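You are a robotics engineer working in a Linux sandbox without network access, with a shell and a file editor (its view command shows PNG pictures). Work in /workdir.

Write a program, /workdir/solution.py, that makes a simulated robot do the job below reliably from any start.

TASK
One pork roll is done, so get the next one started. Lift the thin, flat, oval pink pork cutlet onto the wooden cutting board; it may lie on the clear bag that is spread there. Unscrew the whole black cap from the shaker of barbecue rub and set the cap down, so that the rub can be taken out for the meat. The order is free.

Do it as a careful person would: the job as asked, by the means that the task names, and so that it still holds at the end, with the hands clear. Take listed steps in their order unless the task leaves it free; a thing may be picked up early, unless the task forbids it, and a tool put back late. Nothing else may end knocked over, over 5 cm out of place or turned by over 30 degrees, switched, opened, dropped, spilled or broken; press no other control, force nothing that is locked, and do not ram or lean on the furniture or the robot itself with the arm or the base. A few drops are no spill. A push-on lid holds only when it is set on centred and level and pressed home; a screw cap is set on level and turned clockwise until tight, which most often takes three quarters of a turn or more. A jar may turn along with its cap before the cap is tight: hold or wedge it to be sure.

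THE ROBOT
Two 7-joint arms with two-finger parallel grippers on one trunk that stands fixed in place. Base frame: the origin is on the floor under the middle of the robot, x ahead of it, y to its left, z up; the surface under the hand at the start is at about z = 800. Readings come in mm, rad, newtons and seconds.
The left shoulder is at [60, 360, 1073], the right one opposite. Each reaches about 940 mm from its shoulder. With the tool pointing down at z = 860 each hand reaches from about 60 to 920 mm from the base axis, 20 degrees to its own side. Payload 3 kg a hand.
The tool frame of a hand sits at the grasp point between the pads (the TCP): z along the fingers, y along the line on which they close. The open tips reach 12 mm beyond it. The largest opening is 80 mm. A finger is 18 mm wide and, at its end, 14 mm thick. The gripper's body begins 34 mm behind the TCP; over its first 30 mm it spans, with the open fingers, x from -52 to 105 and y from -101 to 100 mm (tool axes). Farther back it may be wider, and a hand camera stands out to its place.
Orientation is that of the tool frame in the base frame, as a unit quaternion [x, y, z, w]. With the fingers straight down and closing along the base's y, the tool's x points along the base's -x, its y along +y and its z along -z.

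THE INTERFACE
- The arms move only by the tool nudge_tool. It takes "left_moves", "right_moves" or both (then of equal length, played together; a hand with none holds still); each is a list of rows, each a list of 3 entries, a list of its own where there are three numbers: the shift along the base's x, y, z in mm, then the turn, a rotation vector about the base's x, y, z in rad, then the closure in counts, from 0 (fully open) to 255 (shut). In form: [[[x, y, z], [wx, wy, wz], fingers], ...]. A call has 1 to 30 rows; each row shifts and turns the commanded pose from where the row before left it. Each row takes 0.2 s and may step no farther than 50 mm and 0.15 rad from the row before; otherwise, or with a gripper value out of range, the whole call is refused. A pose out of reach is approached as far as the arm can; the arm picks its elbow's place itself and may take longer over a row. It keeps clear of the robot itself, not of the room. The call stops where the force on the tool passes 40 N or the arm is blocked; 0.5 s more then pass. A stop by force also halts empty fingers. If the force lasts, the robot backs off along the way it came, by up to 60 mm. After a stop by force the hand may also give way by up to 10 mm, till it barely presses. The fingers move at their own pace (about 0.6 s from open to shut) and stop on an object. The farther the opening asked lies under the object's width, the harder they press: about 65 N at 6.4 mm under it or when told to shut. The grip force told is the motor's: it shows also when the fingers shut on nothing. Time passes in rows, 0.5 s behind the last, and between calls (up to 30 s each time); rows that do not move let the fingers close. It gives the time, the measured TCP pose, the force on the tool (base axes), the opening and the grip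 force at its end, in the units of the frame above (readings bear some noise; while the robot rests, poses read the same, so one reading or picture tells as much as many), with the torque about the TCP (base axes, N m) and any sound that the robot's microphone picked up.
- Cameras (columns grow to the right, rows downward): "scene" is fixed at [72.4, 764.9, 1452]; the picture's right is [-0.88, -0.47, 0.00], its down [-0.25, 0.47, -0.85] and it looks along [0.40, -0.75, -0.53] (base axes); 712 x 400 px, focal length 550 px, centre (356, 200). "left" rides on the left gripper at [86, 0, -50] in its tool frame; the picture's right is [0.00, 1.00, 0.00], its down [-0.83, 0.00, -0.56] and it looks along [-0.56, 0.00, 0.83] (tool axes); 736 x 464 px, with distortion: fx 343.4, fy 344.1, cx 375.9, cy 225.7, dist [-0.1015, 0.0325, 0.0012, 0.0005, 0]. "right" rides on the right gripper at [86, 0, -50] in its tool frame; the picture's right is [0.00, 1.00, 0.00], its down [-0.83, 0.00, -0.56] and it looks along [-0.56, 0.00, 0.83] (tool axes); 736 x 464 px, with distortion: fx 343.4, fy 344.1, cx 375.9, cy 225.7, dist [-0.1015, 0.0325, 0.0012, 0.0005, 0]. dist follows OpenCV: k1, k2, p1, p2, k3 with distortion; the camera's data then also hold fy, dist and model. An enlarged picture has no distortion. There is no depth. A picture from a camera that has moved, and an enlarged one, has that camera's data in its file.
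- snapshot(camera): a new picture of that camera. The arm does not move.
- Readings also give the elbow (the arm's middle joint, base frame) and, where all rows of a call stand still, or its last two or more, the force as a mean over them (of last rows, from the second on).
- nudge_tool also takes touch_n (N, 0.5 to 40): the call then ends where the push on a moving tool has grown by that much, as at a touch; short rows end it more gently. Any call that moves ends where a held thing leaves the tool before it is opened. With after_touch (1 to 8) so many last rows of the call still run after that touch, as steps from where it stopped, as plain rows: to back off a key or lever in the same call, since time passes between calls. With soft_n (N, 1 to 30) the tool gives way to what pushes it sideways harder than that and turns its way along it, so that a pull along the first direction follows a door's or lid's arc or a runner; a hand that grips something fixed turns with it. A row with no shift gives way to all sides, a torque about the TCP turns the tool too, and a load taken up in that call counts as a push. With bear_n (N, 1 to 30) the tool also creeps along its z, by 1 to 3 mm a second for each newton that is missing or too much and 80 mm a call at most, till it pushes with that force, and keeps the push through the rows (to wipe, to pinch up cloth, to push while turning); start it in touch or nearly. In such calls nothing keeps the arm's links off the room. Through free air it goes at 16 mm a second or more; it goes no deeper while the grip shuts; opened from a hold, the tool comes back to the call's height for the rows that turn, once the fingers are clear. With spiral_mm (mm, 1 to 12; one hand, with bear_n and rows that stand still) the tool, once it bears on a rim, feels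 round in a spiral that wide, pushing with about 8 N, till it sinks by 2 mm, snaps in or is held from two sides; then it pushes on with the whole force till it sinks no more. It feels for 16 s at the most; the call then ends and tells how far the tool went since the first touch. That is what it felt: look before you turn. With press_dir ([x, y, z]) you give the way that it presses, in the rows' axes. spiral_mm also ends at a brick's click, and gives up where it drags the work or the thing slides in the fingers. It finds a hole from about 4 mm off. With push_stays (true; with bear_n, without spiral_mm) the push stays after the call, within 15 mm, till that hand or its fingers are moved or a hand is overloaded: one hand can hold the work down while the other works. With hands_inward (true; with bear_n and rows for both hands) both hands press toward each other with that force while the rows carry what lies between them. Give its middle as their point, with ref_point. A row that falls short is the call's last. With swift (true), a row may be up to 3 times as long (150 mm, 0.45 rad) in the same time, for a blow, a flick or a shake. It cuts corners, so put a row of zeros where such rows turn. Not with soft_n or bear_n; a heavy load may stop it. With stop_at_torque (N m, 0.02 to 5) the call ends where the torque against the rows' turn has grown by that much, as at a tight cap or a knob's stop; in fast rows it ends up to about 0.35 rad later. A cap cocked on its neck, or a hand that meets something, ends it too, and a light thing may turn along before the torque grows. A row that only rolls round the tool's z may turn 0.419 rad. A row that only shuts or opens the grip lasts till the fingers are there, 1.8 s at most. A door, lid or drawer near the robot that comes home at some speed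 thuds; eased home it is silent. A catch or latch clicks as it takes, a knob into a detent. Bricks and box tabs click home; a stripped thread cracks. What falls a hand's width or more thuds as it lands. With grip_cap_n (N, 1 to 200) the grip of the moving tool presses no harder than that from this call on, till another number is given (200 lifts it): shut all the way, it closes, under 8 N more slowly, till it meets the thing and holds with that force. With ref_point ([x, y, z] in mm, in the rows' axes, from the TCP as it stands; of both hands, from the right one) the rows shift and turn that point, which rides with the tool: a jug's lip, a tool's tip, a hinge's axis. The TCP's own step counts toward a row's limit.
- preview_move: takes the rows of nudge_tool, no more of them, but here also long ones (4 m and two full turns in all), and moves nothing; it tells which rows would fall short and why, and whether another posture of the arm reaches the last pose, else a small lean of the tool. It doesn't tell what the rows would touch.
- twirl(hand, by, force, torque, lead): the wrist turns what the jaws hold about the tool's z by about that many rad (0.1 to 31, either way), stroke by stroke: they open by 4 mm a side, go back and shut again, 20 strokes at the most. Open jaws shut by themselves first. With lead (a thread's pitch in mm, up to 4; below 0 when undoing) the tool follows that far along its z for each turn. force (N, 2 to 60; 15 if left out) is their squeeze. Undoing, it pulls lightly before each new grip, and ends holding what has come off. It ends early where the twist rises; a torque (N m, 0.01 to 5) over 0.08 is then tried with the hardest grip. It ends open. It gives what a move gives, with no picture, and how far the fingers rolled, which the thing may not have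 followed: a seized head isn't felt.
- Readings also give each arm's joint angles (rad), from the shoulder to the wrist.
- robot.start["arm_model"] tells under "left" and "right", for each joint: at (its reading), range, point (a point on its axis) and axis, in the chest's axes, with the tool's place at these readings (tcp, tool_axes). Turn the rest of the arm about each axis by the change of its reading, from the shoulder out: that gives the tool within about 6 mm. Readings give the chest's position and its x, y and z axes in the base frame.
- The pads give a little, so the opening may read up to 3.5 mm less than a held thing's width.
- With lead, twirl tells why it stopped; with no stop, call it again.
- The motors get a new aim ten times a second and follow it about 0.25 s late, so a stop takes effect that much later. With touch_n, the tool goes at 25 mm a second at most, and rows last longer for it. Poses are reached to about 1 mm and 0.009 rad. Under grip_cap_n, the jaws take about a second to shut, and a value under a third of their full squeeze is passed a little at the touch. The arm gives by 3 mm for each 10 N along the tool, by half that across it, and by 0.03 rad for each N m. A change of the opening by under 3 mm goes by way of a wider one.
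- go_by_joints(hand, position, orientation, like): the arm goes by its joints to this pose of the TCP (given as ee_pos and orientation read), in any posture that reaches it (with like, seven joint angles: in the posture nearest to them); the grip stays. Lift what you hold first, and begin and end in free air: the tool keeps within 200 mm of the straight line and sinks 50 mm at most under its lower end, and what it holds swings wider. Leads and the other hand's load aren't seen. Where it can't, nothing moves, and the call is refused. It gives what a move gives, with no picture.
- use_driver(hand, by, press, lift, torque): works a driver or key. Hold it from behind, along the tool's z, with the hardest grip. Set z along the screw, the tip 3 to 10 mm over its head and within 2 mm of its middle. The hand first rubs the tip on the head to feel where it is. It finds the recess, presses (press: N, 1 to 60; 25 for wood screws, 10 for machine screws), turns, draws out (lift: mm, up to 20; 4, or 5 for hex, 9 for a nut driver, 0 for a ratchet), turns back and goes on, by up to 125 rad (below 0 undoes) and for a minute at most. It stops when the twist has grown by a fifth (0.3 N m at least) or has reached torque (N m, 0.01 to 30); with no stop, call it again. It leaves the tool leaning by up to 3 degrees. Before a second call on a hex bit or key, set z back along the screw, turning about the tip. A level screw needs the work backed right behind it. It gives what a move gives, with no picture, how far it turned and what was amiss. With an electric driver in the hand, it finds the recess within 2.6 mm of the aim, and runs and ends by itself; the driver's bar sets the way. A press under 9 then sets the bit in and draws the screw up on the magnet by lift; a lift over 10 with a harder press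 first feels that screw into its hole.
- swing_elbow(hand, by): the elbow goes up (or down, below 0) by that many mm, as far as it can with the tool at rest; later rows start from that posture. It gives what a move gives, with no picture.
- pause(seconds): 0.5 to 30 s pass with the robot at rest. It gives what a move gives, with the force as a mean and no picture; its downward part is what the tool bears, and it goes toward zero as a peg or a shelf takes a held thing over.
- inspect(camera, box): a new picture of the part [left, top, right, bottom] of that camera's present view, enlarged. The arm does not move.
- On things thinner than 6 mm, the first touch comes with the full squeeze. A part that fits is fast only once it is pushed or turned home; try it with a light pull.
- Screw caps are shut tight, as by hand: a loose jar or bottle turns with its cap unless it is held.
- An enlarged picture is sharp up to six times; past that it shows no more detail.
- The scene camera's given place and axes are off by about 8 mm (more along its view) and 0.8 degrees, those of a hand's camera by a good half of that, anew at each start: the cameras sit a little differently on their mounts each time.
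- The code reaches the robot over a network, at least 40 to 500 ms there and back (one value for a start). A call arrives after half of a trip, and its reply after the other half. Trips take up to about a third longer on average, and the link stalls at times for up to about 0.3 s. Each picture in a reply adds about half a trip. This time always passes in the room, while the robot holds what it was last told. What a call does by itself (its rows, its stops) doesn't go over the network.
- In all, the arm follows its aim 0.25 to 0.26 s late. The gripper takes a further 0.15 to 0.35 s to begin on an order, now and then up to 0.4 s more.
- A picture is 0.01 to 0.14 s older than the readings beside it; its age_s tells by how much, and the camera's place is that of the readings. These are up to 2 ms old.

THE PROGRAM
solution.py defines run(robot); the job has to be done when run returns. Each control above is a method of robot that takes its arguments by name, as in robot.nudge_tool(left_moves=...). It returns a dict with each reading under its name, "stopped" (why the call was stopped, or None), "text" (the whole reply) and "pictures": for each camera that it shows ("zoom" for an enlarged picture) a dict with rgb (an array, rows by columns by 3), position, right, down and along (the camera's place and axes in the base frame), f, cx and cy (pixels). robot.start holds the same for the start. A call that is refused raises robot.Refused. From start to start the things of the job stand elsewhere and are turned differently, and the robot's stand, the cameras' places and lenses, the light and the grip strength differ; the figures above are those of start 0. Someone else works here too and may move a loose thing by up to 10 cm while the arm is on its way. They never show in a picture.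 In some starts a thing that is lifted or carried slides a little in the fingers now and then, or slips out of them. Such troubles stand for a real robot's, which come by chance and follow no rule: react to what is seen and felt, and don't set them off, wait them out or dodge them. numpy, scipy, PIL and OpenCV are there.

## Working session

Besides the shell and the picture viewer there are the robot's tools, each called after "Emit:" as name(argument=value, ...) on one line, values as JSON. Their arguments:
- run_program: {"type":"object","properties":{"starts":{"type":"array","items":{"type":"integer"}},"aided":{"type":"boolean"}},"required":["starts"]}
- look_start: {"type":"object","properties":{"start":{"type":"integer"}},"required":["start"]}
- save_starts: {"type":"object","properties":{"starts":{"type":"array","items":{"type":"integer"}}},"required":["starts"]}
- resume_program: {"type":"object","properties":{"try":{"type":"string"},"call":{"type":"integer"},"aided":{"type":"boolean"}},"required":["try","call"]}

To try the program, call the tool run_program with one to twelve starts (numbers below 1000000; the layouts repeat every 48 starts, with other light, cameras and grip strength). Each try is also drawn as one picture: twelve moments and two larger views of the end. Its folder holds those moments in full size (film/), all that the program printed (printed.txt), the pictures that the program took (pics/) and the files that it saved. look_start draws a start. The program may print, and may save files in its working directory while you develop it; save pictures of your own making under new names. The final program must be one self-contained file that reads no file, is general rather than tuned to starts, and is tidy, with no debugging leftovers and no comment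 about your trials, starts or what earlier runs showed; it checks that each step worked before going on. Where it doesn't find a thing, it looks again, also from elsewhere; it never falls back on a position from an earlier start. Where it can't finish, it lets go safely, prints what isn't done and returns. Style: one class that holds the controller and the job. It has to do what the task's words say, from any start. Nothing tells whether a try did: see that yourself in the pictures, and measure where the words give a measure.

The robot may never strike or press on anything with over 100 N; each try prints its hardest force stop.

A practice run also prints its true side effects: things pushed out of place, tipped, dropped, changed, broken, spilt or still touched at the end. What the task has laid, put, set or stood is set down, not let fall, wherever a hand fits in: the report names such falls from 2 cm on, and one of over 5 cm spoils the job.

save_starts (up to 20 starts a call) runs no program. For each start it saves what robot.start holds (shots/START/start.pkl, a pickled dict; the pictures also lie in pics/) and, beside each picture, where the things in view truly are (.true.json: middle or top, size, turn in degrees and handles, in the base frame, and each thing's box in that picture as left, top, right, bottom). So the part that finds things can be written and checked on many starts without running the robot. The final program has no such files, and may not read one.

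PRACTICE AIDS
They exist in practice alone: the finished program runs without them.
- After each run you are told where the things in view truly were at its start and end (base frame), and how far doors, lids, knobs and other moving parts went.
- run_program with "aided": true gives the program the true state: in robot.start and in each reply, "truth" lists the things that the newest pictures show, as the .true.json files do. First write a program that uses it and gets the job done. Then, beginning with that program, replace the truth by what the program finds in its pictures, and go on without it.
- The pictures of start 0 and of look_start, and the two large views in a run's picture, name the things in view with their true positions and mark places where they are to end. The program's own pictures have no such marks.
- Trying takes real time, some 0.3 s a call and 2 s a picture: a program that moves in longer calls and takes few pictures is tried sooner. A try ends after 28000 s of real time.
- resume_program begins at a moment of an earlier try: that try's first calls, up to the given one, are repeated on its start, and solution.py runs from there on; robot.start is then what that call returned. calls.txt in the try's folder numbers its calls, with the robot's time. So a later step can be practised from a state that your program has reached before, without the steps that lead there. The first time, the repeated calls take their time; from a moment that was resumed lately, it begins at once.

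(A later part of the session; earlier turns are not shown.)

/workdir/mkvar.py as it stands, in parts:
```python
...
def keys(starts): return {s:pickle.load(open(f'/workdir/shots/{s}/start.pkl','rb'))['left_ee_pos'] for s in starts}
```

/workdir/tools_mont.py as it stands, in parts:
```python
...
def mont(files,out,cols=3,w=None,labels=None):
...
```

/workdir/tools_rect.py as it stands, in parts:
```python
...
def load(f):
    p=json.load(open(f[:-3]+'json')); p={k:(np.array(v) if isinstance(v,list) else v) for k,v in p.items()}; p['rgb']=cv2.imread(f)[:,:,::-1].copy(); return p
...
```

```bash
cd /workdir && ls && ls runs | tail -30 && cat exp/base.py exp/kin.py && cat tools_rect.py tools_mont.py pv.sh
```

```text
exp
lib.py
mk7.py
mkvar.py
pics
pv.sh
runs
shots
solution.py
start0
tools_dump.py
tools_mont.py
tools_rect.py
v
005_start0
006_start5
007_start5
008_start5
009_start3
010_start20
011_start10
011_start11
011_start13
011_start14
011_start16
011_start20
011_start7
011_start8
012_start11
012_start13
012_start14
012_start16
012_start7
012_start8
013_start1
013_start12
013_start17
013_start19
013_start2
013_start22
013_start24
013_start27
013_start6
013_start9
import numpy as np, cv2
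from scipy.spatial.transform import Rotation as Rot
np.set_printoptions(precision=2,suppress=True,linewidth=160)
DOWN=np.diag([-1.,1.,-1.])
def rz(a): return Rot.from_rotvec([0,0,a]).as_matrix()
class B:
    def __init__(s,robot):
        s.r=robot; s.last=dict(robot.start); s.grip={h:(0 if robot.start[h+'_gripper_width']>75 else 255) for h in('left','right')}; s.truth={}; s.take(robot.start)
    def take(s,o):
        for k,v in o.items(): s.last[k]=v
        t=o.get('truth')
        if t:
            if isinstance(t,dict): t=t.get('things',[])
            for x in t: s.truth[x['name']]=x
        return o
    def pos(s,h): return np.array(s.last[h+'_ee_pos'],float)
    def rot(s,h): return Rot.from_quat(s.last[h+'_orientation']).as_matrix()
    def rep(s,h,tag=''):
        l=s.last; print(f"{tag} t={l['clock']} {h} p={l[h+'_ee_pos']} F={l[h+'_contact_force']} M={l[h+'_moment']} w={l[h+'_gripper_width']} g={l[h+'_grip_force']} stop={l['stopped']}")
    def nudge(s,h,rows,**k):
        o=s.take(s.r.nudge_tool(**{h+'_moves':rows},**k)); s.grip[h]=rows[-1][2]; return o
    def move(s,h,p=None,R=None,grip=None,step=40,astep=.14,**k):
        p=s.pos(h) if p is None else np.array(p,float); R=s.rot(h) if R is None else R
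        g=s.grip[h] if grip is None else grip
        d=p-s.pos(h); w=Rot.from_matrix(R@s.rot(h).T).as_rotvec()
        n=max(1,int(np.ceil(max(np.linalg.norm(d)/step,np.linalg.norm(w)/astep))))
        rows=[[(d/n).tolist(),(w/n).tolist(),int(g)] for _ in range(n)]
        for i in range(0,n,30):
            o=s.nudge(h,rows[i:i+30],**k)
            if o['stopped']: break
        return o
    def still(s,h,g,n=1,**k): return s.nudge(h,[[[0,0,0],[0,0,0],int(g)]]*n,**k)
    def snap(s,c): return s.take(s.r.snapshot(camera=c))['pictures'][c]
    def proj(s,p,X):
        v=np.array(X,float)-p['position']; z=v@p['along']; return np.array([p['cx']+p['f']*(v@p['right'])/z,p['cy']+p['f']*(v@p['down'])/z]),z
    def zoom(s,c,X,size,pic=None):
        p=pic or (s.r.start['pictures'].get(c) if c=='scene' and 'scene' in s.r.start.get('pictures',{}) else None) or s.snap(c)
        (u,v),z=s.proj(p,X); a=size*p['f']/z/2; H,W=p['rgb'].shape[:2]
        box=[int(max(0,u-a*1.3)),int(max(0,v-a)),int(min(W,u+a*1.3)),int(min(H,v+a))]
        try: return s.take(s.r.inspect(camera=c,box=box))['pictures']['zoom']
        except s.r.Refused as e: print('refused',e)
def counts(w): return int(round(255*(1-w/80)))
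class Arm:
    def __init__(s,m,chest):
        s.at=np.array(m['at']); s.lo,s.hi=np.array(m['range']).T
        s.pt=np.array(m['point'])+chest; s.ax=np.array(m['axis']); s.ax/=np.linalg.norm(s.ax,axis=1)[:,None]
        s.tcp=np.array(m['tcp'])+chest; s.R=Rot.from_matrix(np.array(m['tool_axes']).T).as_matrix()
    def fk(s,q):
        turns=Rot.from_rotvec(s.ax*(np.array(q)-s.at)[:,None]).as_matrix()
        R=np.eye(3); t=np.zeros(3); P=[];A=[]
        for T,p,a in zip(turns,s.pt,s.ax):
            P.append(R@p+t); A.append(R@a); t=t+R@(p-T@p); R=R@T
        return R@s.tcp+t,R@s.R,np.array(P),np.array(A)
    def ik(s,p,R,q0,n=60):
        q=np.array(q0,float)
        for _ in range(n):
            x,M,P,A=s.fk(q)
            e=np.r_[(p-x)/300,Rot.from_matrix(R@M.T).as_rotvec()]
            if np.linalg.norm(e)<1e-3: return q
            J=np.vstack([np.cross(A,x-P).T/300,A.T])
            dq=J.T@np.linalg.solve(J@J.T+1e-3*np.eye(6),e)
            q=np.clip(q+dq*min(1,.5/np.abs(dq).max()),s.lo+.02,s.hi-.02)
        return None
    def margin(s,q): return np.minimum(q-s.lo,s.hi-q).min()
def side(az,th):
    z=np.array([np.cos(az)*np.cos(th),np.sin(az)*np.cos(th),-np.sin(th)]); y=np.array([np.sin(az),-np.cos(az),0]); return np.column_stack([np.cross(y,z),y,z])
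import cv2,json,numpy as np
def load(f):
    p=json.load(open(f[:-3]+'json')); p={k:(np.array(v) if isinstance(v,list) else v) for k,v in p.items()}; p['rgb']=cv2.imread(f)[:,:,::-1].copy(); return p
def project(p,X):
    v=np.asarray(X,float)-p['position']; z=v@p['along']; x=v@p['right']/z; y=v@p['down']/z
    if 'dist' in p:
        k1,k2,p1,p2,k3=p['dist']; r=x*x+y*y; s=1+k1*r+k2*r*r+k3*r**3
        x,y=x*s+2*p1*x*y+p2*(r+2*x*x),y*s+p1*(r+2*y*y)+2*p2*x*y
    return p['cx']+p['f']*x,p['cy']+p.get('fy',p['f'])*y,z
def top(p,c,half,z,s=3):
    a=np.arange(half,-half,-1/s); X,Y=np.meshgrid(c[0]+a,c[1]+a,indexing='ij')
    u,v,_=project(p,np.stack([X,Y,0*X+z],-1)); return cv2.remap(p['rgb'][:,:,::-1].copy(),u.astype('f4'),v.astype('f4'),cv2.INTER_CUBIC)
import sys,cv2,numpy as np
def mont(files,out,cols=3,w=None,labels=None):
    ims=[cv2.imread(f) if isinstance(f,str) else f for f in files]
    if w is None: w=ims[0].shape[1]
    h=int(ims[0].shape[0]*w/ims[0].shape[1])
    o=[]
    for i,im in enumerate(ims):
        im=cv2.resize(im,(w,h),interpolation=cv2.INTER_AREA)
        if labels: cv2.putText(im,str(labels[i]),(4,16),0,0.55,(0,255,255),2)
        o.append(im)
    while len(o)%cols: o.append(np.zeros_like(o[0]))
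    cv2.imwrite(out,np.vstack([np.hstack(o[i:i+cols]) for i in range(0,len(o),cols)]))
if __name__=='__main__':
    mont(sys.argv[4:],sys.argv[1],int(sys.argv[2]),int(sys.argv[3]),[f.split('/')[-1] for f in sys.argv[4:]])
#!/bin/bash
# pv.sh rundir cols width [pattern]
python3 /workdir/tools_mont.py /workdir/v/a.png ${2:-3} ${3:-600} $(ls /workdir/runs/$1*/pics/*.png | grep -v /000_ | grep -E "${4:-.}")
```

```bash
cd /workdir && cat exp/e8.py && cat exp/e4.py && cat exp/e7.py && ls runs/013_start1 runs/013_start1/pics
```

```text
import json
def att(yaw,pitch=0): return rz(np.radians(yaw))@Rot.from_rotvec([0,np.radians(pitch),0]).as_matrix()@DOWN
def run(robot):
    b=B(robot); log=[]
    def snap(h,tag):
        p=b.snap(h); log.append(dict(tag=tag,hand=h,pos=p['position'].tolist(),truth=dict(b.truth)))
    b.move('right',[394,-130,1254],att(0,20)); b.move('left',[394,330,1254],att(0,20))
    snap('left','survey'); snap('right','survey')
    c=np.array(b.truth['pounded pork cutlet']['centre']); 
    b.move('right',[380,-400,1200],att(0))
    b.move('left',[c[0]+240,c[1]+60,1150],att(0,20)); snap('left','board')
    b.move('left',[c[0],c[1],1040],att(-90)); snap('left','cutlet')
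    b.move('left',[380,420,1200],att(0))
    s=np.array(b.truth['black sifter cap']['centre'])
    b.move('right',[s[0],s[1],1150],att(-22))
    for y in (-22,68,158):
        b.move('right',[s[0],s[1],1050],att(y)); snap('right','hover')
    json.dump(log,open('log.json','w'))
def run(robot):
    b=B(robot); b.grip['left']=255
    def yaw(): R=b.rot('right'); return np.degrees(np.arctan2(R[1,0],R[0,0]))
    b.still('left',255,grip_cap_n=200); b.rep('left')
    b.move('right',None,rz(-.55)@b.rot('right'),astep=.3); b.rep('right'); b.rep('left')
    Z=[0,0,0]; op=counts(68)
    for i in range(16):
        b.still('right',255,grip_cap_n=200 if i==0 else 30); b.rep('right','shut')
        b.nudge('right',[[[0,0,.13],[0,0,.275],255]]*4); b.rep('right',f'turn {yaw():.0f}')
        b.nudge('right',[[[0,0,3],Z,255]]+[[Z,Z,255]]*3); b.rep('right','pull'); print(b.last['right_mean force'],b.last['left_mean force'])
        b.snap('right'); t=b.truth['black sifter cap']; u=b.truth['barbecue rub shaker']; print('   ',t['centre'],t['yaw'],t['tilt'],t['foot_top_z'],u['centre'],u['yaw'],u['tilt'])
        if b.last['right_mean force'][2]>-2: break
        b.nudge('right',[[[0,0,-3],Z,255],[Z,Z,op]]+[[Z,[0,0,-.275],op]]*4)
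    b.move('right',b.pos('right')+[0,0,10],step=3,touch_n=6); b.rep('right')
    b.snap('left')
    b.move('right',b.pos('right')+[0,0,25],step=5,touch_n=6); b.rep('right')
    b.snap('left');b.snap('right');t=b.truth['black sifter cap'];print(t)
def trial(b,off,yaw,w,bear,cap,mode):
    t=b.truth['pounded pork cutlet']; c=np.array(t['centre'])
    R=rz(np.radians(yaw))@DOWN; x,y=c[0]+off[0],c[1]+off[1]
    b.move('left',[x,y,900],R,grip=counts(w))
    b.move('left',[x,y,832],R)
    b.move('left',[x,y,800],R,step=5,touch_n=3); s=f"z0 {b.pos('left')[2]} "
    b.still('left',counts(w),3,bear_n=bear); s+=f"z1 {b.pos('left')[2]} F{b.last['left_contact_force'][2]} "
    if mode=='bear': o=b.still('left',255,4,bear_n=bear,grip_cap_n=cap)
    else: o=b.still('left',255,8,grip_cap_n=cap)
    l=dict(b.last); s+=f"[{l['left_ee_pos'][2]} w{l['left_gripper_width']} g{l['left_grip_force']} F{l['left_contact_force'][2]} {(o['stopped'] or '')[:60]}] "
    o=b.move('left',b.pos('left')+[0,0,80],step=10); l2=dict(b.last); g=b.grip['left']
    b.snap('left'); t=b.truth['pounded pork cutlet']
    s+=f"-> w{l2['left_gripper_width']} g{l2['left_grip_force']} {'LOST' if o['stopped'] else 'held'} {t['centre'][2]}"
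    if not o['stopped']:
        o=b.nudge('left',[[[d,0,0],[0,0,0],g] for d in (45,-45,45,-45)]); b.still('left',g,15)
        s+=f" shake {o['stopped']}"
        b.move('left',[x,y,824],R,step=8)
    b.still('left',counts(w))
    b.move('left',b.pos('left')+[0,0,60]); b.snap('left')
    print(np.round(off),yaw,w,bear,cap,mode,s)
def run(robot):
    b=B(robot)
    k=min(VAR,key=lambda k:np.linalg.norm(np.array(KEYS[k])-b.pos('left')))
    rng=np.random.default_rng(k)
    for dy in (0,-33,33):
        trial(b,rng.uniform(-6,6,2)+[0,dy],90+round(rng.uniform(-15,15)),*VAR[k])
runs/013_start1:
calls.txt
film
film.png
log.json
pics
printed.txt
solution.py

runs/013_start1/pics:
000_left.json
000_left.png
000_right.json
000_right.png
000_scene.json
000_scene.png
003_left.json
003_left.png
004_right.json
004_right.png
008_left.json
008_left.png
011_left.json
011_left.png
016_right.json
016_right.png
019_right.json
019_right.png
021_right.json
021_right.png
```

```bash
cd /workdir && python3 tools_mont.py v/a.png 3 640 runs/013_start1/pics/{003,004,008,011,016,019}*.png runs/013_start12/pics/00[3-9]*.png; ls runs/013_start12/pics; python3 -c "
import json;l=json.load(open('runs/013_start1/log.json'));
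for k,v in l[-1]['truth'].items(): print(v)"
```

```text
000_left.json
000_left.png
000_right.json
000_right.png
000_scene.json
000_scene.png
003_left.json
003_left.png
005_right.json
005_right.png
009_left.json
009_left.png
011_left.json
011_left.png
017_right.json
017_right.png
019_right.json
019_right.png
022_right.json
022_right.png
{'name': 'pounded pork cutlet', 'centre': [399.0, 404.0, 804.0], 'corners': [[426.0, 327.0, 804.0], [436.0, 462.0, 803.0], [354.0, 456.0, 804.0], [365.0, 343.0, 804.0]], 'top_z': 809.0}
{'name': 'cutting board', 'top': [840.0, 487.0, 820.0], 'size': [360.0, 510.0], 'yaw': -90.0}
{'name': 'barbecue rub shaker', 'centre': [220.0, 170.0, 865.0], 'size': [54.0, 54.0, 131.0], 'yaw': -90.0, 'tilt': 0, 'foot_top_z': [800.0, 931.0]}
{'name': 'sauce flip lid', 'centre': [659.0, 120.0, 991.0], 'handles': [[635.0, 120.0, 991.0]], 'moves': 'turns', 'axis': [0.0, 1.0, 0.0], 'pivot': [681.0, 120.0, 987.0], 'now': -0.0, 'shut_open': [0.0, 150.0]}
{'name': 'barbecue sauce bottle', 'centre': [660.0, 120.0, 893.0], 'size': [62.0, 59.0, 186.0], 'yaw': -90.0, 'tilt': 0, 'foot_top_z': [800.0, 986.0]}
{'name': 'shaker flap', 'centre': [218.0, 164.0, 947.0], 'handles': [[216.0, 157.0, 962.0]], 'moves': 'turns', 'axis': [-0.95, 0.31, 0.0], 'pivot': [220.0, 170.0, 937.0], 'now': 62.0, 'shut_open': [0.0, 130.0]}
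{'name': 'black sifter cap', 'centre': [220.0, 170.0, 925.0], 'size': [55.0, 55.0, 22.0], 'yaw': -90.0, 'tilt': 0, 'foot_top_z': [913.0, 936.0]}
{'name': 'pastry brush', 'centre': [575.0, 40.0, 806.0], 'size': [206.0, 36.0, 11.0], 'yaw': -90.0, 'tilt': 0, 'foot_top_z': [800.0, 811.0], 'handles': [[575.0, 79.0, 805.0]]}
{'name': 'probe thermometer', 'centre': [505.0, 85.0, 808.0], 'size': [215.0, 36.0, 17.0], 'yaw': -90.0, 'tilt': 0, 'foot_top_z': [800.0, 817.0]}
{'name': 'button', 'centre': [505.0, 170.0, 817.0], 'handles': [[505.0, 170.0, 819.0]], 'moves': 'slides', 'axis': [0.0, 0.0, -1.0], 'now': -0.0, 'shut_open': [0.0, 2.0]}
{'name': 'steel sauce bowl', 'centre': [690.0, 15.0, 826.0], 'size': [120.0, 117.0, 53.0], 'yaw': -90.0, 'tilt': 0, 'foot_top_z': [800.0, 853.0]}
{'name': 'tongs', 'centre': [518.0, -186.0, 815.0], 'size': [269.0, 45.0, 30.0], 'yaw': -90.0, 'tilt': 0, 'foot_top_z': [800.0, 830.0], 'handles': [[503.0, -154.0, 815.0]]}
{'name': 'bacon-wrapped pork roll', 'centre': [630.0, -192.0, 826.0], 'corners': [[661.0, -242.0, 829.0], [649.0, -145.0, 828.0], [597.0, -151.0, 827.0], [617.0, -241.0, 820.0]], 'top_z': 852.0}
{'name': 'smoker lid', 'centre': [599.0, -611.0, 872.0], 'handles': [[430.0, -610.0, 934.0]], 'moves': 'turns', 'axis': [0.0, 1.0, 0.0], 'pivot': [853.0, -610.0, 866.0], 'now': -0.0, 'shut_open': [0.0, 102.0]}
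{'name': 'clear zip bag', 'centre': [716.0, 487.0, 820.0], 'corners': [[854.0, 611.0, 820.0], [605.0, 635.0, 820.0], [579.0, 363.0, 820.0], [828.0, 339.0, 820.0]], 'top_z': 821.0}
{'name': 'slab of sliced bacon', 'centre': [604.0, 674.0, 826.0], 'corners': [[742.0, 682.0, 827.0], [717.0, 738.0, 828.0], [478.0, 684.0, 803.0], [496.0, 609.0, 815.0]], 'top_z': 845.0}
{'name': 'bamboo cutting board', 'centre': [840.0, 487.0, 810.0], 'size': [386.0, 538.0, 20.0], 'yaw': -92.0, 'tilt': 0, 'foot_top_z': [800.0, 820.0]}
{'name': 'bacon wrapper', 'centre': [596.0, 698.0, 818.0], 'corners': [[775.0, 665.0, 822.0], [733.0, 746.0, 820.0], [437.0, 740.0, 823.0], [479.0, 568.0, 800.0]], 'top_z': 870.0}
{'name': 'pickle slice', 'centre': [952.0, 538.0, 837.0], 'size': [28.0, 22.0, 8.0], 'yaw': -88.0, 'tilt': 0, 'foot_top_z': [832.0, 841.0]}
{'name': 'blue-rimmed tub lid', 'centre': [979.0, 517.0, 877.0], 'size': [112.0, 123.0, 9.0], 'yaw': -94.0, 'tilt': 0, 'foot_top_z': [873.0, 882.0]}
{'name': 'yellow mustard bottle', 'centre': [986.0, 624.0, 919.0], 'size': [96.0, 56.0, 186.0], 'yaw': 110.0, 'tilt': 180, 'foot_top_z': [825.0, 1012.0]}
```

View /workdir/v/a.png

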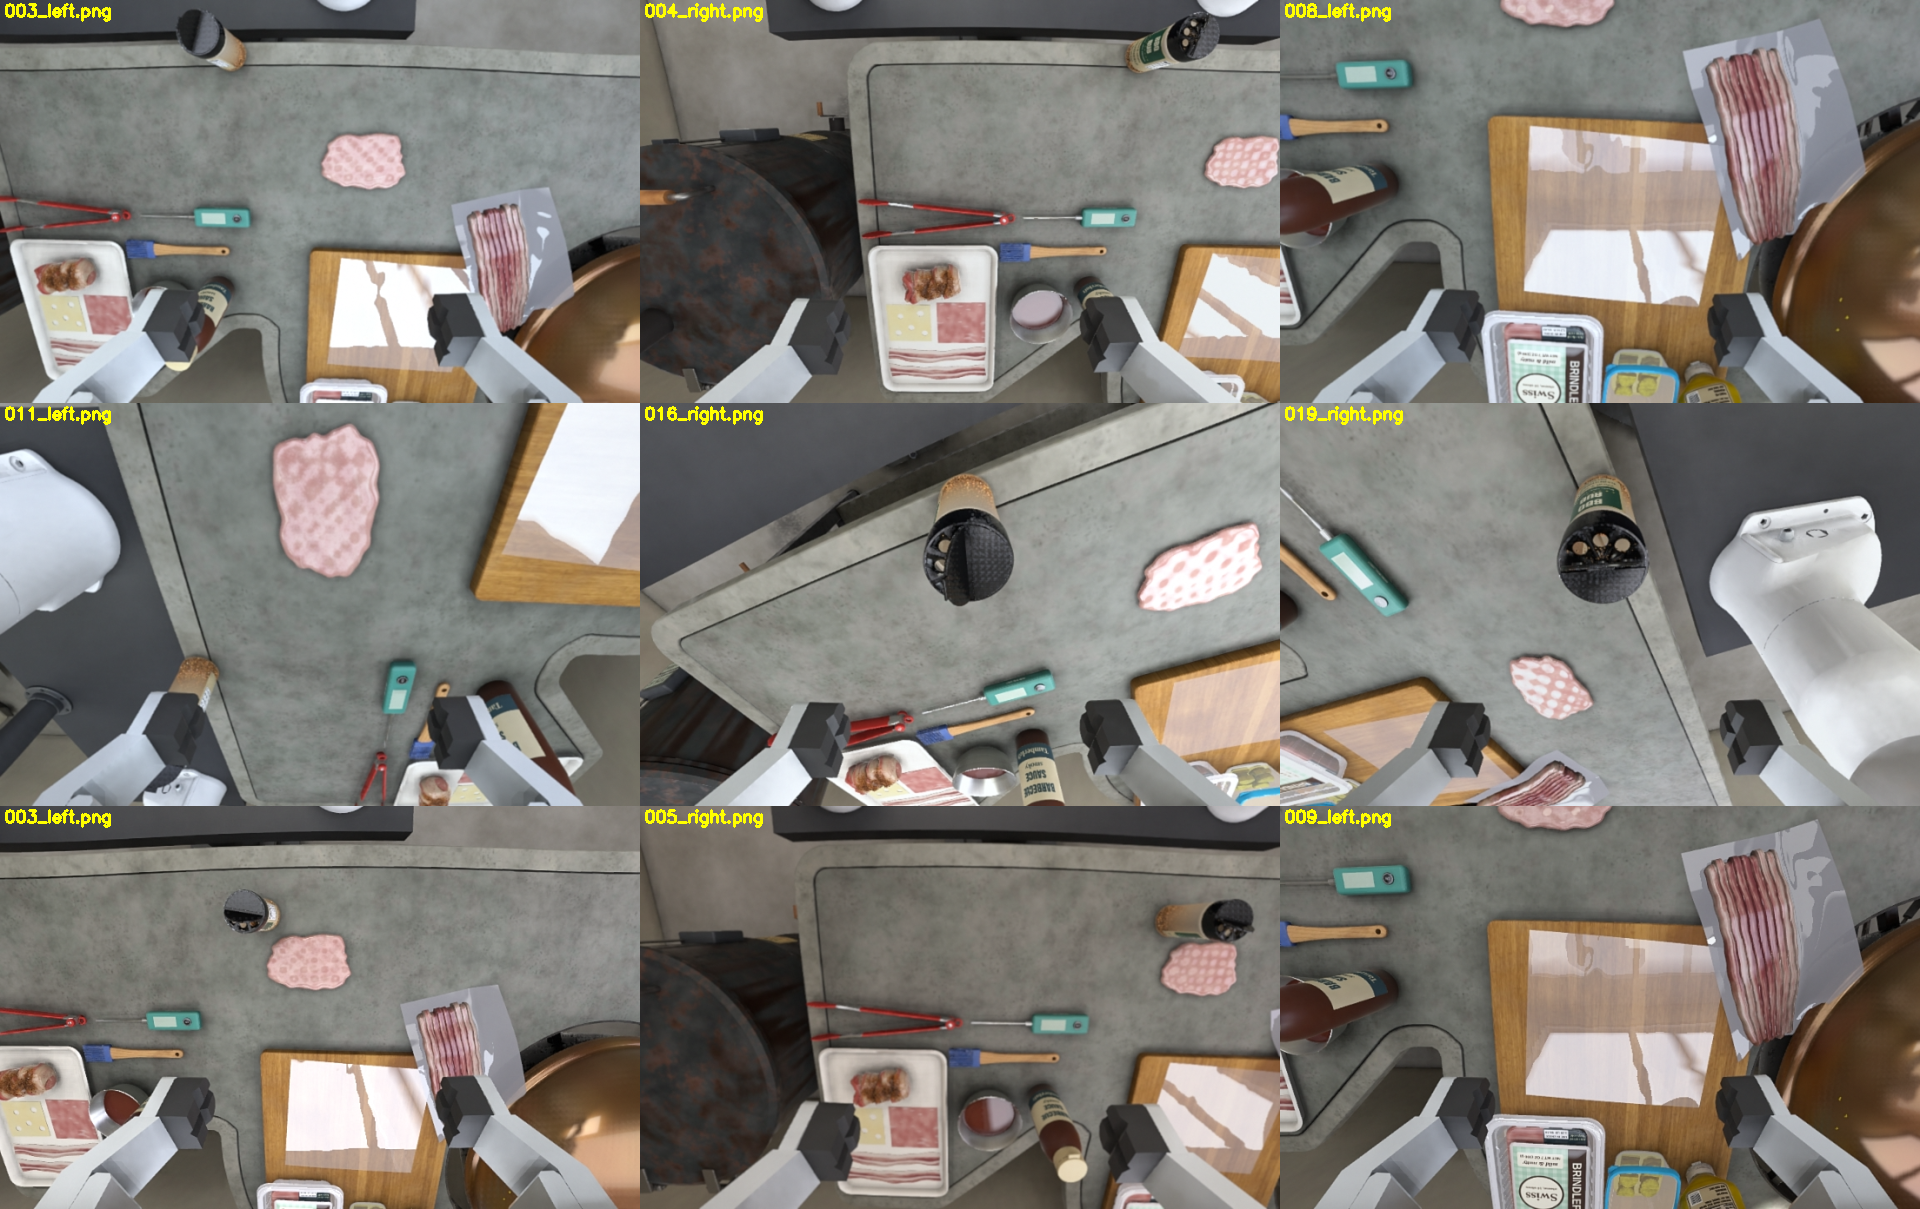

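```bash
cd /workdir && cat > tools_set.py <<'E'
import json,glob,numpy as np
from tools_rect import load
def dataset(pat='runs/013_*'):
    out=[]
    for d in sorted(glob.glob(pat)):
        l=json.load(open(d+'/log.json')); fs=[f for f in sorted(glob.glob(d+'/pics/*.png')) if '/000_' not in f]
        for e,f in zip(l,fs): out.append(dict(start=int(d.split('start')[-1]),tag=e['tag'],hand=e['hand'],file=f,truth=l[-1]['truth']))
    return out
E
python3 -c "
from tools_set import *; from tools_mont import mont
D=dataset()
a=[d for d in D if d['tag']=='survey' and d['start'] not in (1,12)]
mont([d['file'] for d in a],'v/a.png',4,480,[str(d['start'])+d['hand'] for d in a])
a=[d for d in D if d['tag']=='hover' and d['start'] not in (1,)]
mont([d['file'] for d in a],'v/b.png',6,320,[str(d['start'])+d['hand'] for d in a])
"
```

```text
(no output)
```

View /workdir/v/a.png

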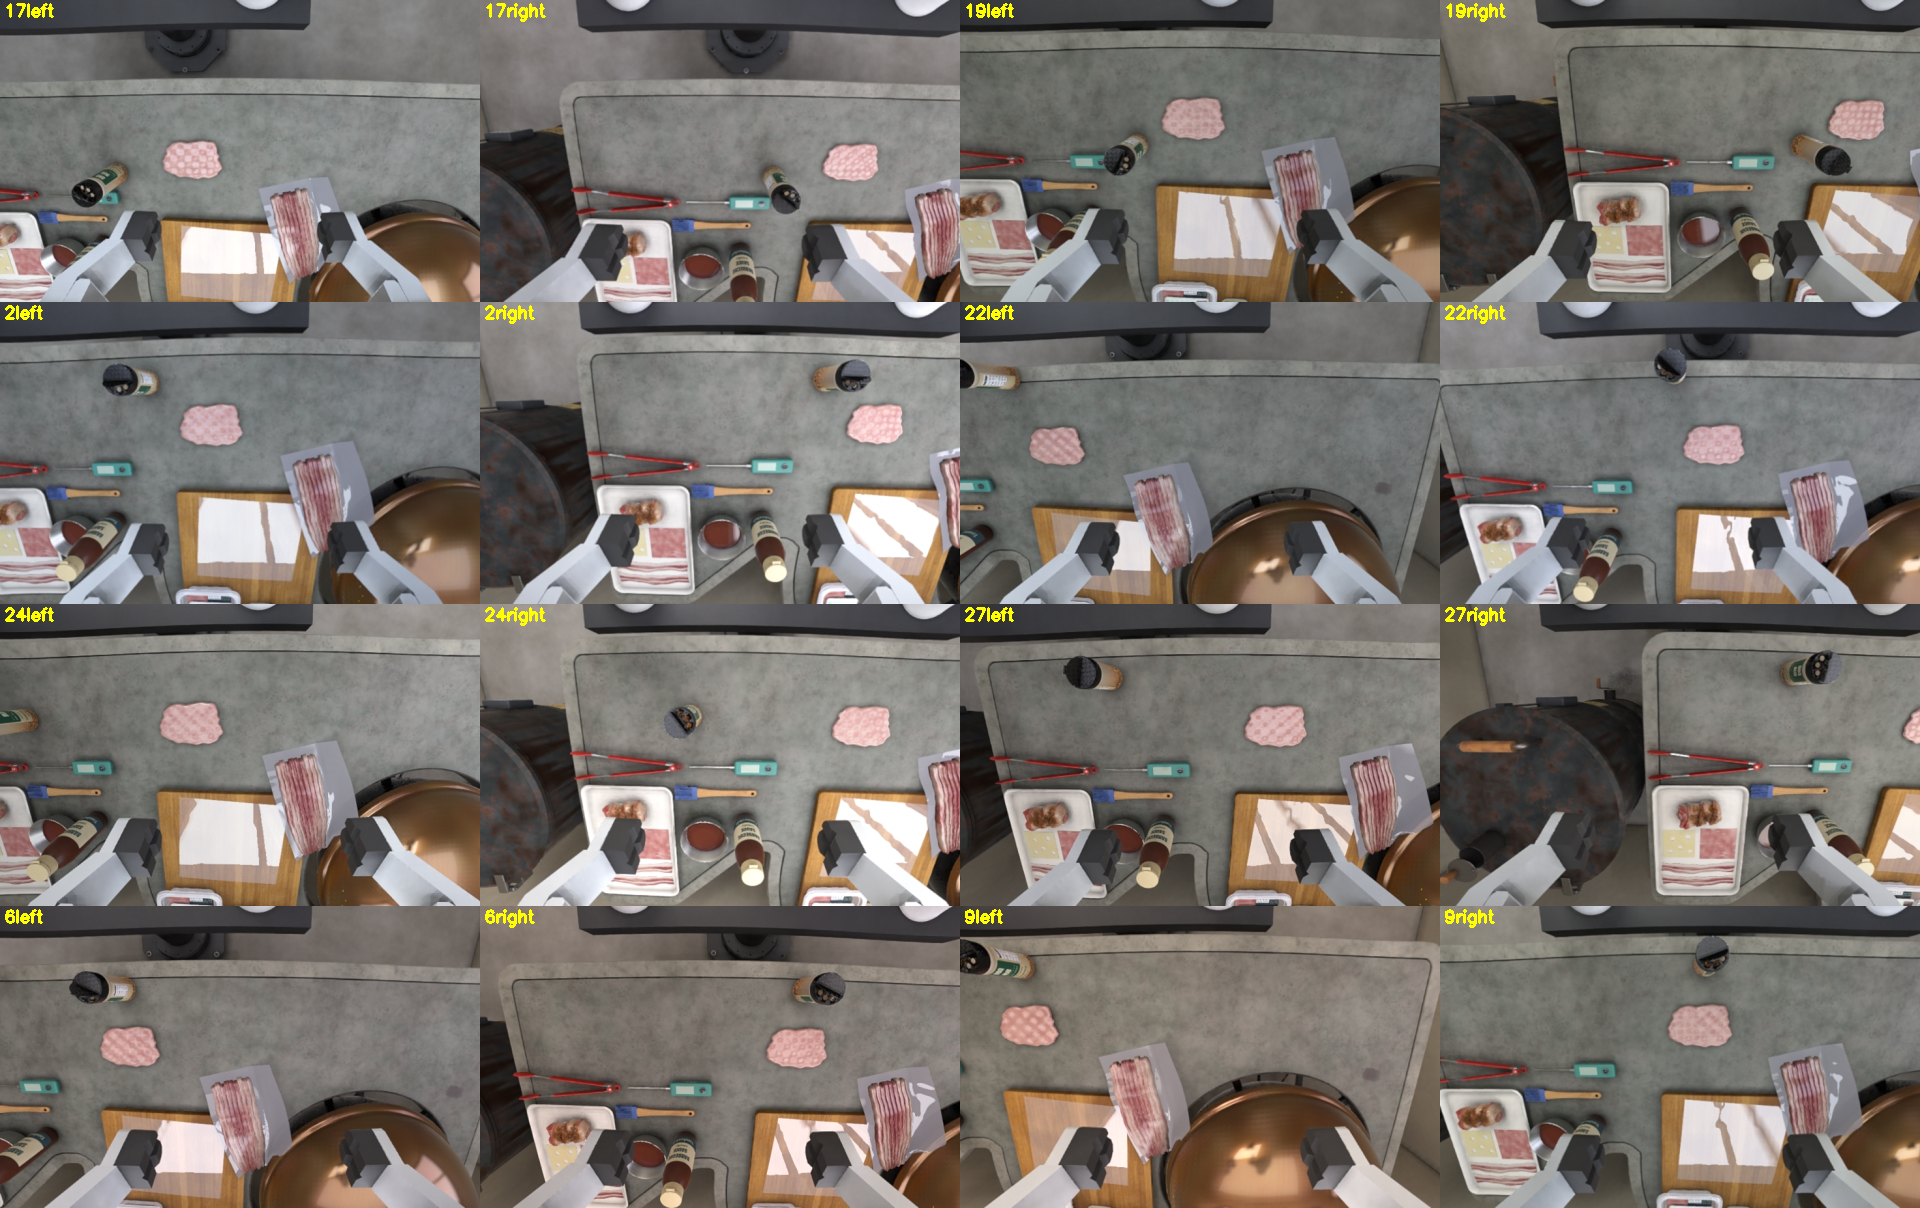

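View /workdir/v/b.png

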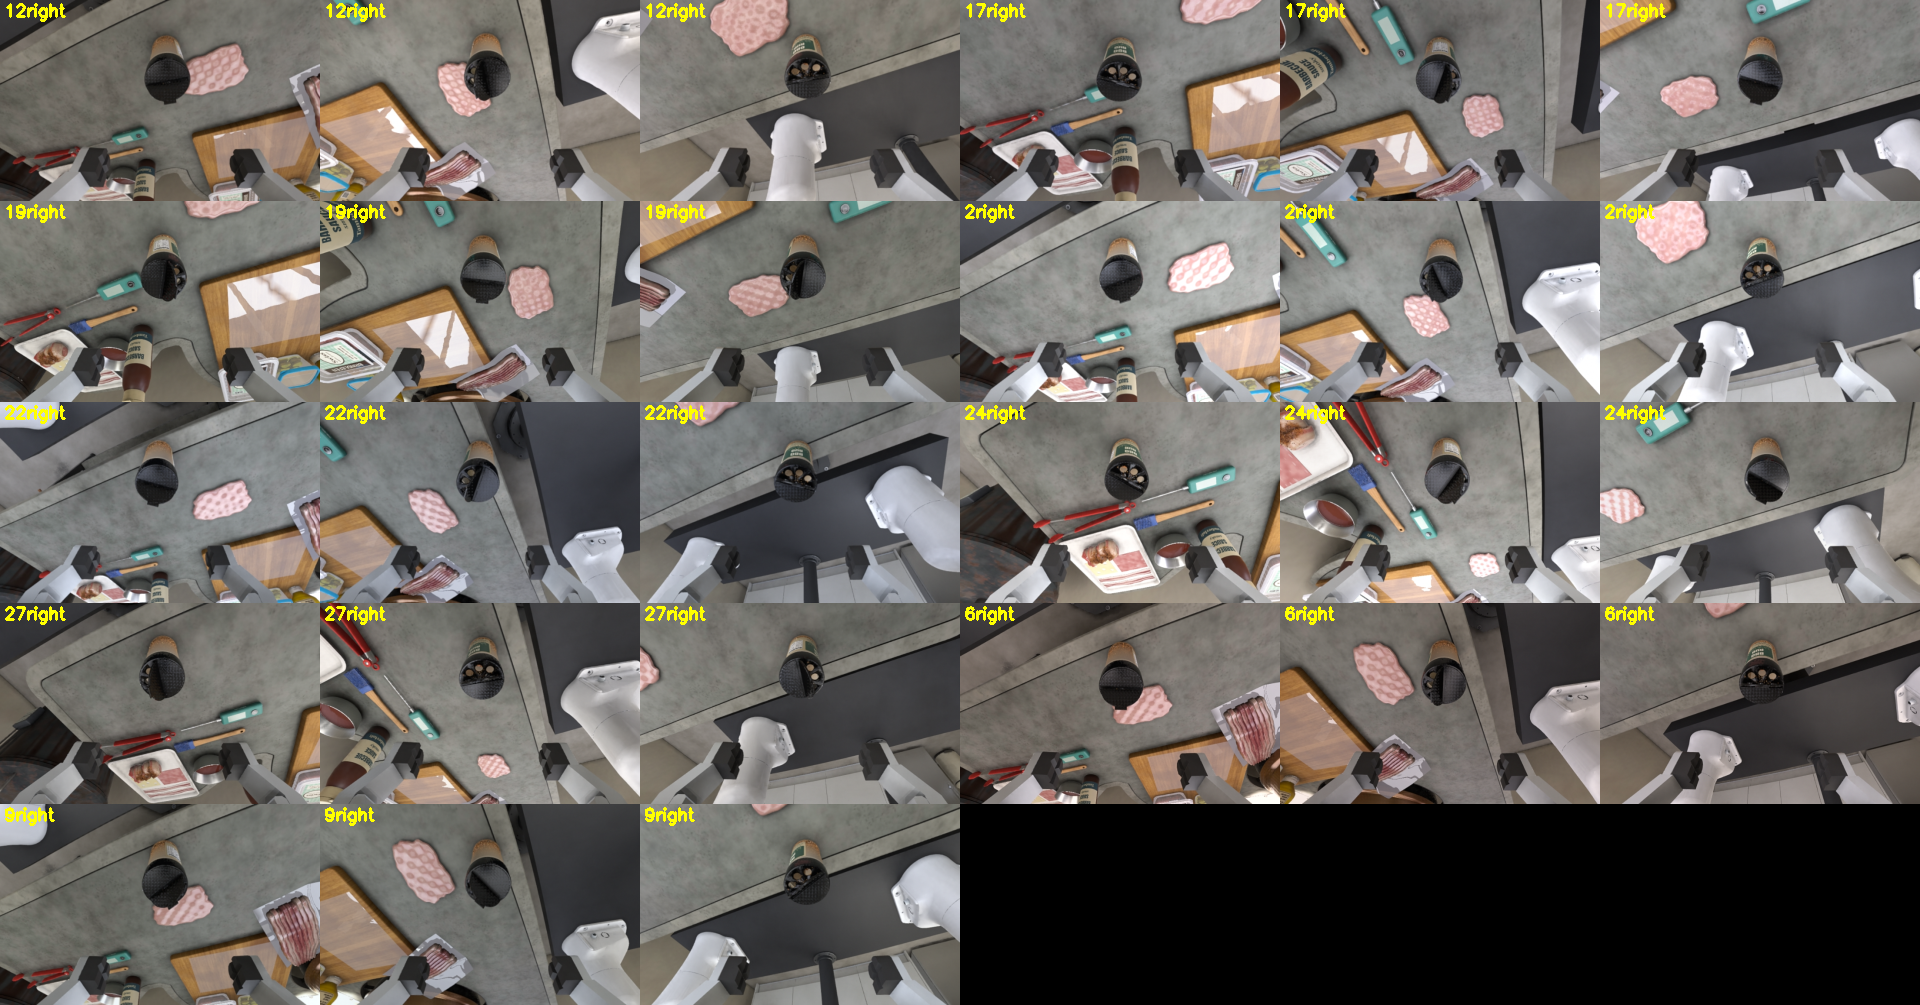

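```bash
cd /workdir && ls shots/0 shots/0/pics && cat > tools_lay.py <<'E'
import json,glob,numpy as np
def truth(s):
    T={}
    for f in glob.glob(f'shots/{s}/pics/*.true.json'):
        t=json.load(open(f)); t=t['things'] if isinstance(t,dict) else t
        for x in t: T[x['name']]=x
    return T
if __name__=='__main__':
  for s in range(32):
    T=truth(s); g=lambda n:np.array(T[n]['centre'][:2]) if n in T else np.array([np.nan]*2)
    c=g('pounded pork cutlet'); k=g('black sifter cap')
    print(s,c,k,k-c,g('probe thermometer')-c,g('bamboo cutting board')-c)
E
python3 tools_lay.py; python3 - <<'E'
import pickle
s=pickle.load(open('/workdir/shots/0/start.pkl','rb'))
print(s.keys()); print(s['arm_model']['left']); print(s['text'][:1500])
E
```

```text
shots/0:
pics
start.pkl

shots/0/pics:
000_left.json
000_left.png
000_left.true.json
000_right.json
000_right.png
000_right.true.json
000_scene.json
000_scene.png
000_scene.true.json
0 [399. 104.] [361. -56.] [ -38. -160.] [ 106. -319.] [441.  83.]
1 [399. 404.] [220. 170.] [-179. -234.] [ 106. -319.] [nan nan]
2 [399. 254.] [296. 105.] [-103. -149.] [ 106. -319.] [nan nan]
3 [399. 304.] [410. 162.] [  11. -142.] [ 106. -319.] [nan nan]
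4 [399. 204.] [436.  43.] [  37. -161.] [ 106. -319.] [nan nan]
5 [399. 204.] [350. -11.] [ -49. -215.] [ 106. -319.] [nan nan]
6 [449.  54.] [312.  53.] [-137.   -1.] [ 106. -319.] [nan nan]
7 [399. 304.] [321. -79.] [ -78. -383.] [ 106. -319.] [nan nan]
8 [499. 404.] [383. 106.] [-116. -298.] [ 106. -319.] [nan nan]
9 [399. -96.] [261. -89.] [-138.    7.] [ 106. -319.] [nan nan]
10 [499. 204.] [523. -93.] [  24. -297.] [ 106. -319.] [nan nan]
11 [399. 304.] [228.   5.] [-171. -299.] [ 106. -319.] [nan nan]
12 [399. 304.] [316. 224.] [-83. -80.] [ 106. -319.] [nan nan]
13 [499. 204.] [505. -85.] [   6. -289.] [ 106. -319.] [nan nan]
14 [399. 304.] [363.   7.] [ -36. -297.] [ 106. -319.] [nan nan]
15 [399. 404.] [418. 168.] [  19. -236.] [ 106. -319.] [nan nan]
16 [399. 304.] [354. -32.] [ -45. -336.] [ 106. -319.] [nan nan]
17 [499. 204.] [537.  -2.] [  38. -206.] [ 106. -319.] [nan nan]
18 [499. 204.] [397.  73.] [-102. -131.] [ 106. -319.] [nan nan]
19 [399. 304.] [464. 161.] [  65. -143.] [ 106. -319.] [nan nan]
20 [399. 304.] [313. -59.] [ -86. -363.] [ 106. -319.] [nan nan]
21 [399. 204.] [326. -58.] [ -73. -262.] [ 106. -319.] [nan nan]
22 [449. -46.] [ 277. -145.] [-172.  -99.] [ 106. -319.] [441.  83.]
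23 [449.  54.] [276. -90.] [-173. -144.] [ 106. -319.] [nan nan]
24 [399. 204.] [ 382. -217.] [ -17. -421.] [ 106. -319.] [nan nan]
25 [449. -46.] [ 311. -192.] [-138. -146.] [ 106. -319.] [441.  83.]
26 [449. 154.] [500.  39.] [  51. -115.] [ 106. -319.] [nan nan]
27 [399. 504.] [285. 115.] [-114. -389.] [ 106. -319.] [nan nan]
28 [499. 204.] [528.  20.] [  29. -184.] [ 106. -319.] [nan nan]
29 [499. 404.] [355.  89.] [-144. -315.] [ 106. -319.] [nan nan]
30 [449. 254.] [301.  41.] [-148. -213.] [ 106. -319.] [nan nan]
31 [499. 204.] [373. -70.] [-126. -274.] [ 106. -319.] [nan nan]
dict_keys(['stopped', 'text', 'clock', 'left_ee_pos', 'left_orientation', 'left_contact_force', 'left_moment', 'left_gripper_width', 'left_grip_force', 'left_joint angles', 'left_elbow', 'right_ee_pos', 'right_orientation', 'right_contact_force', 'right_moment', 'right_gripper_width', 'right_grip_force', 'right_joint angles', 'right_elbow', 'chest position', 'chest axes', 'pictures', 'arm_model'])
{'at': [0.09634, -0.30927, 0.13299, 2.37086, 0.0459, 1.07792, 0.20141], 'range': [[-2.86234, 2.86234], [-1.72788, 1.72788], [-2.86234, 2.86234], [0.10472, 3.03687], [-2.86234, 2.86234], [-0.57596, 3.12414], [-3.64774, 2.07694]], 'point': [[60.0, 360.0, 0.0], [60.0, 360.0, 0.0], [-35.7, 369.3, 301.0], [40.8, 350.9, 325.9], [409.7, 271.7, 216.8], [409.7, 271.7, 216.8], [495.9, 254.1, 109.8]], 'axis': [[0.0, 0.0, -1.0], [0.0962, 0.9954, 0.0], [0.3029, -0.0293, -0.9526], [0.2211, 0.9744, 0.0404], [-0.8631, 0.1762, 0.4732], [0.2, 0.9798, 0.0], [0.0001, 0.0, 1.0]], 'slides': [False, False, False, False, False, False, False], 'tcp': [495.9, 254.1, 9.8], 'tool_axes': [[-1.0, 0.0, 0.0001], [0.0, 1.0, 0.0], [-0.0001, 0.0, -1.0]]}
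clock: 0.0
left_ee_pos: [495.9, 254.1, 1082.7]
left_orientation: [0.0, 1.0, 0.0, 0.0]
left_contact_force: [-0.5, 0.7, -0.3]
left_moment: [-0.05, -0.01, -0.01]
left_gripper_width: 80.3
left_grip_force: 0.0
left_joint angles: [0.096, -0.309, 0.133, 2.37, 0.045, 1.079, 0.201]
left_elbow: [40.1, 350.0, 1399.7]
right_ee_pos: [479.1, -198.0, 1137.0]
right_orientation: [0.0, 1.0, 0.0, 0.0]
right_contact_force: [-0.1, -0.1, 0.2]
right_moment: [-0.02, -0.02, -0.02]
right_gripper_width: 79.9
right_grip_force: 0.1
right_joint angles: [0.227, -0.342, 0.127, 2.26, 0.045, 1.222, 0.332]
right_elbow: [33.3, -356.2, 1398.8]
chest position: [0.1, -0.1, 1073.1]
chest axes: [[1.0, 0.0, 0.0], [0.0, 1.0, 0.0], [0.0, 0.0, 1.0]]
```

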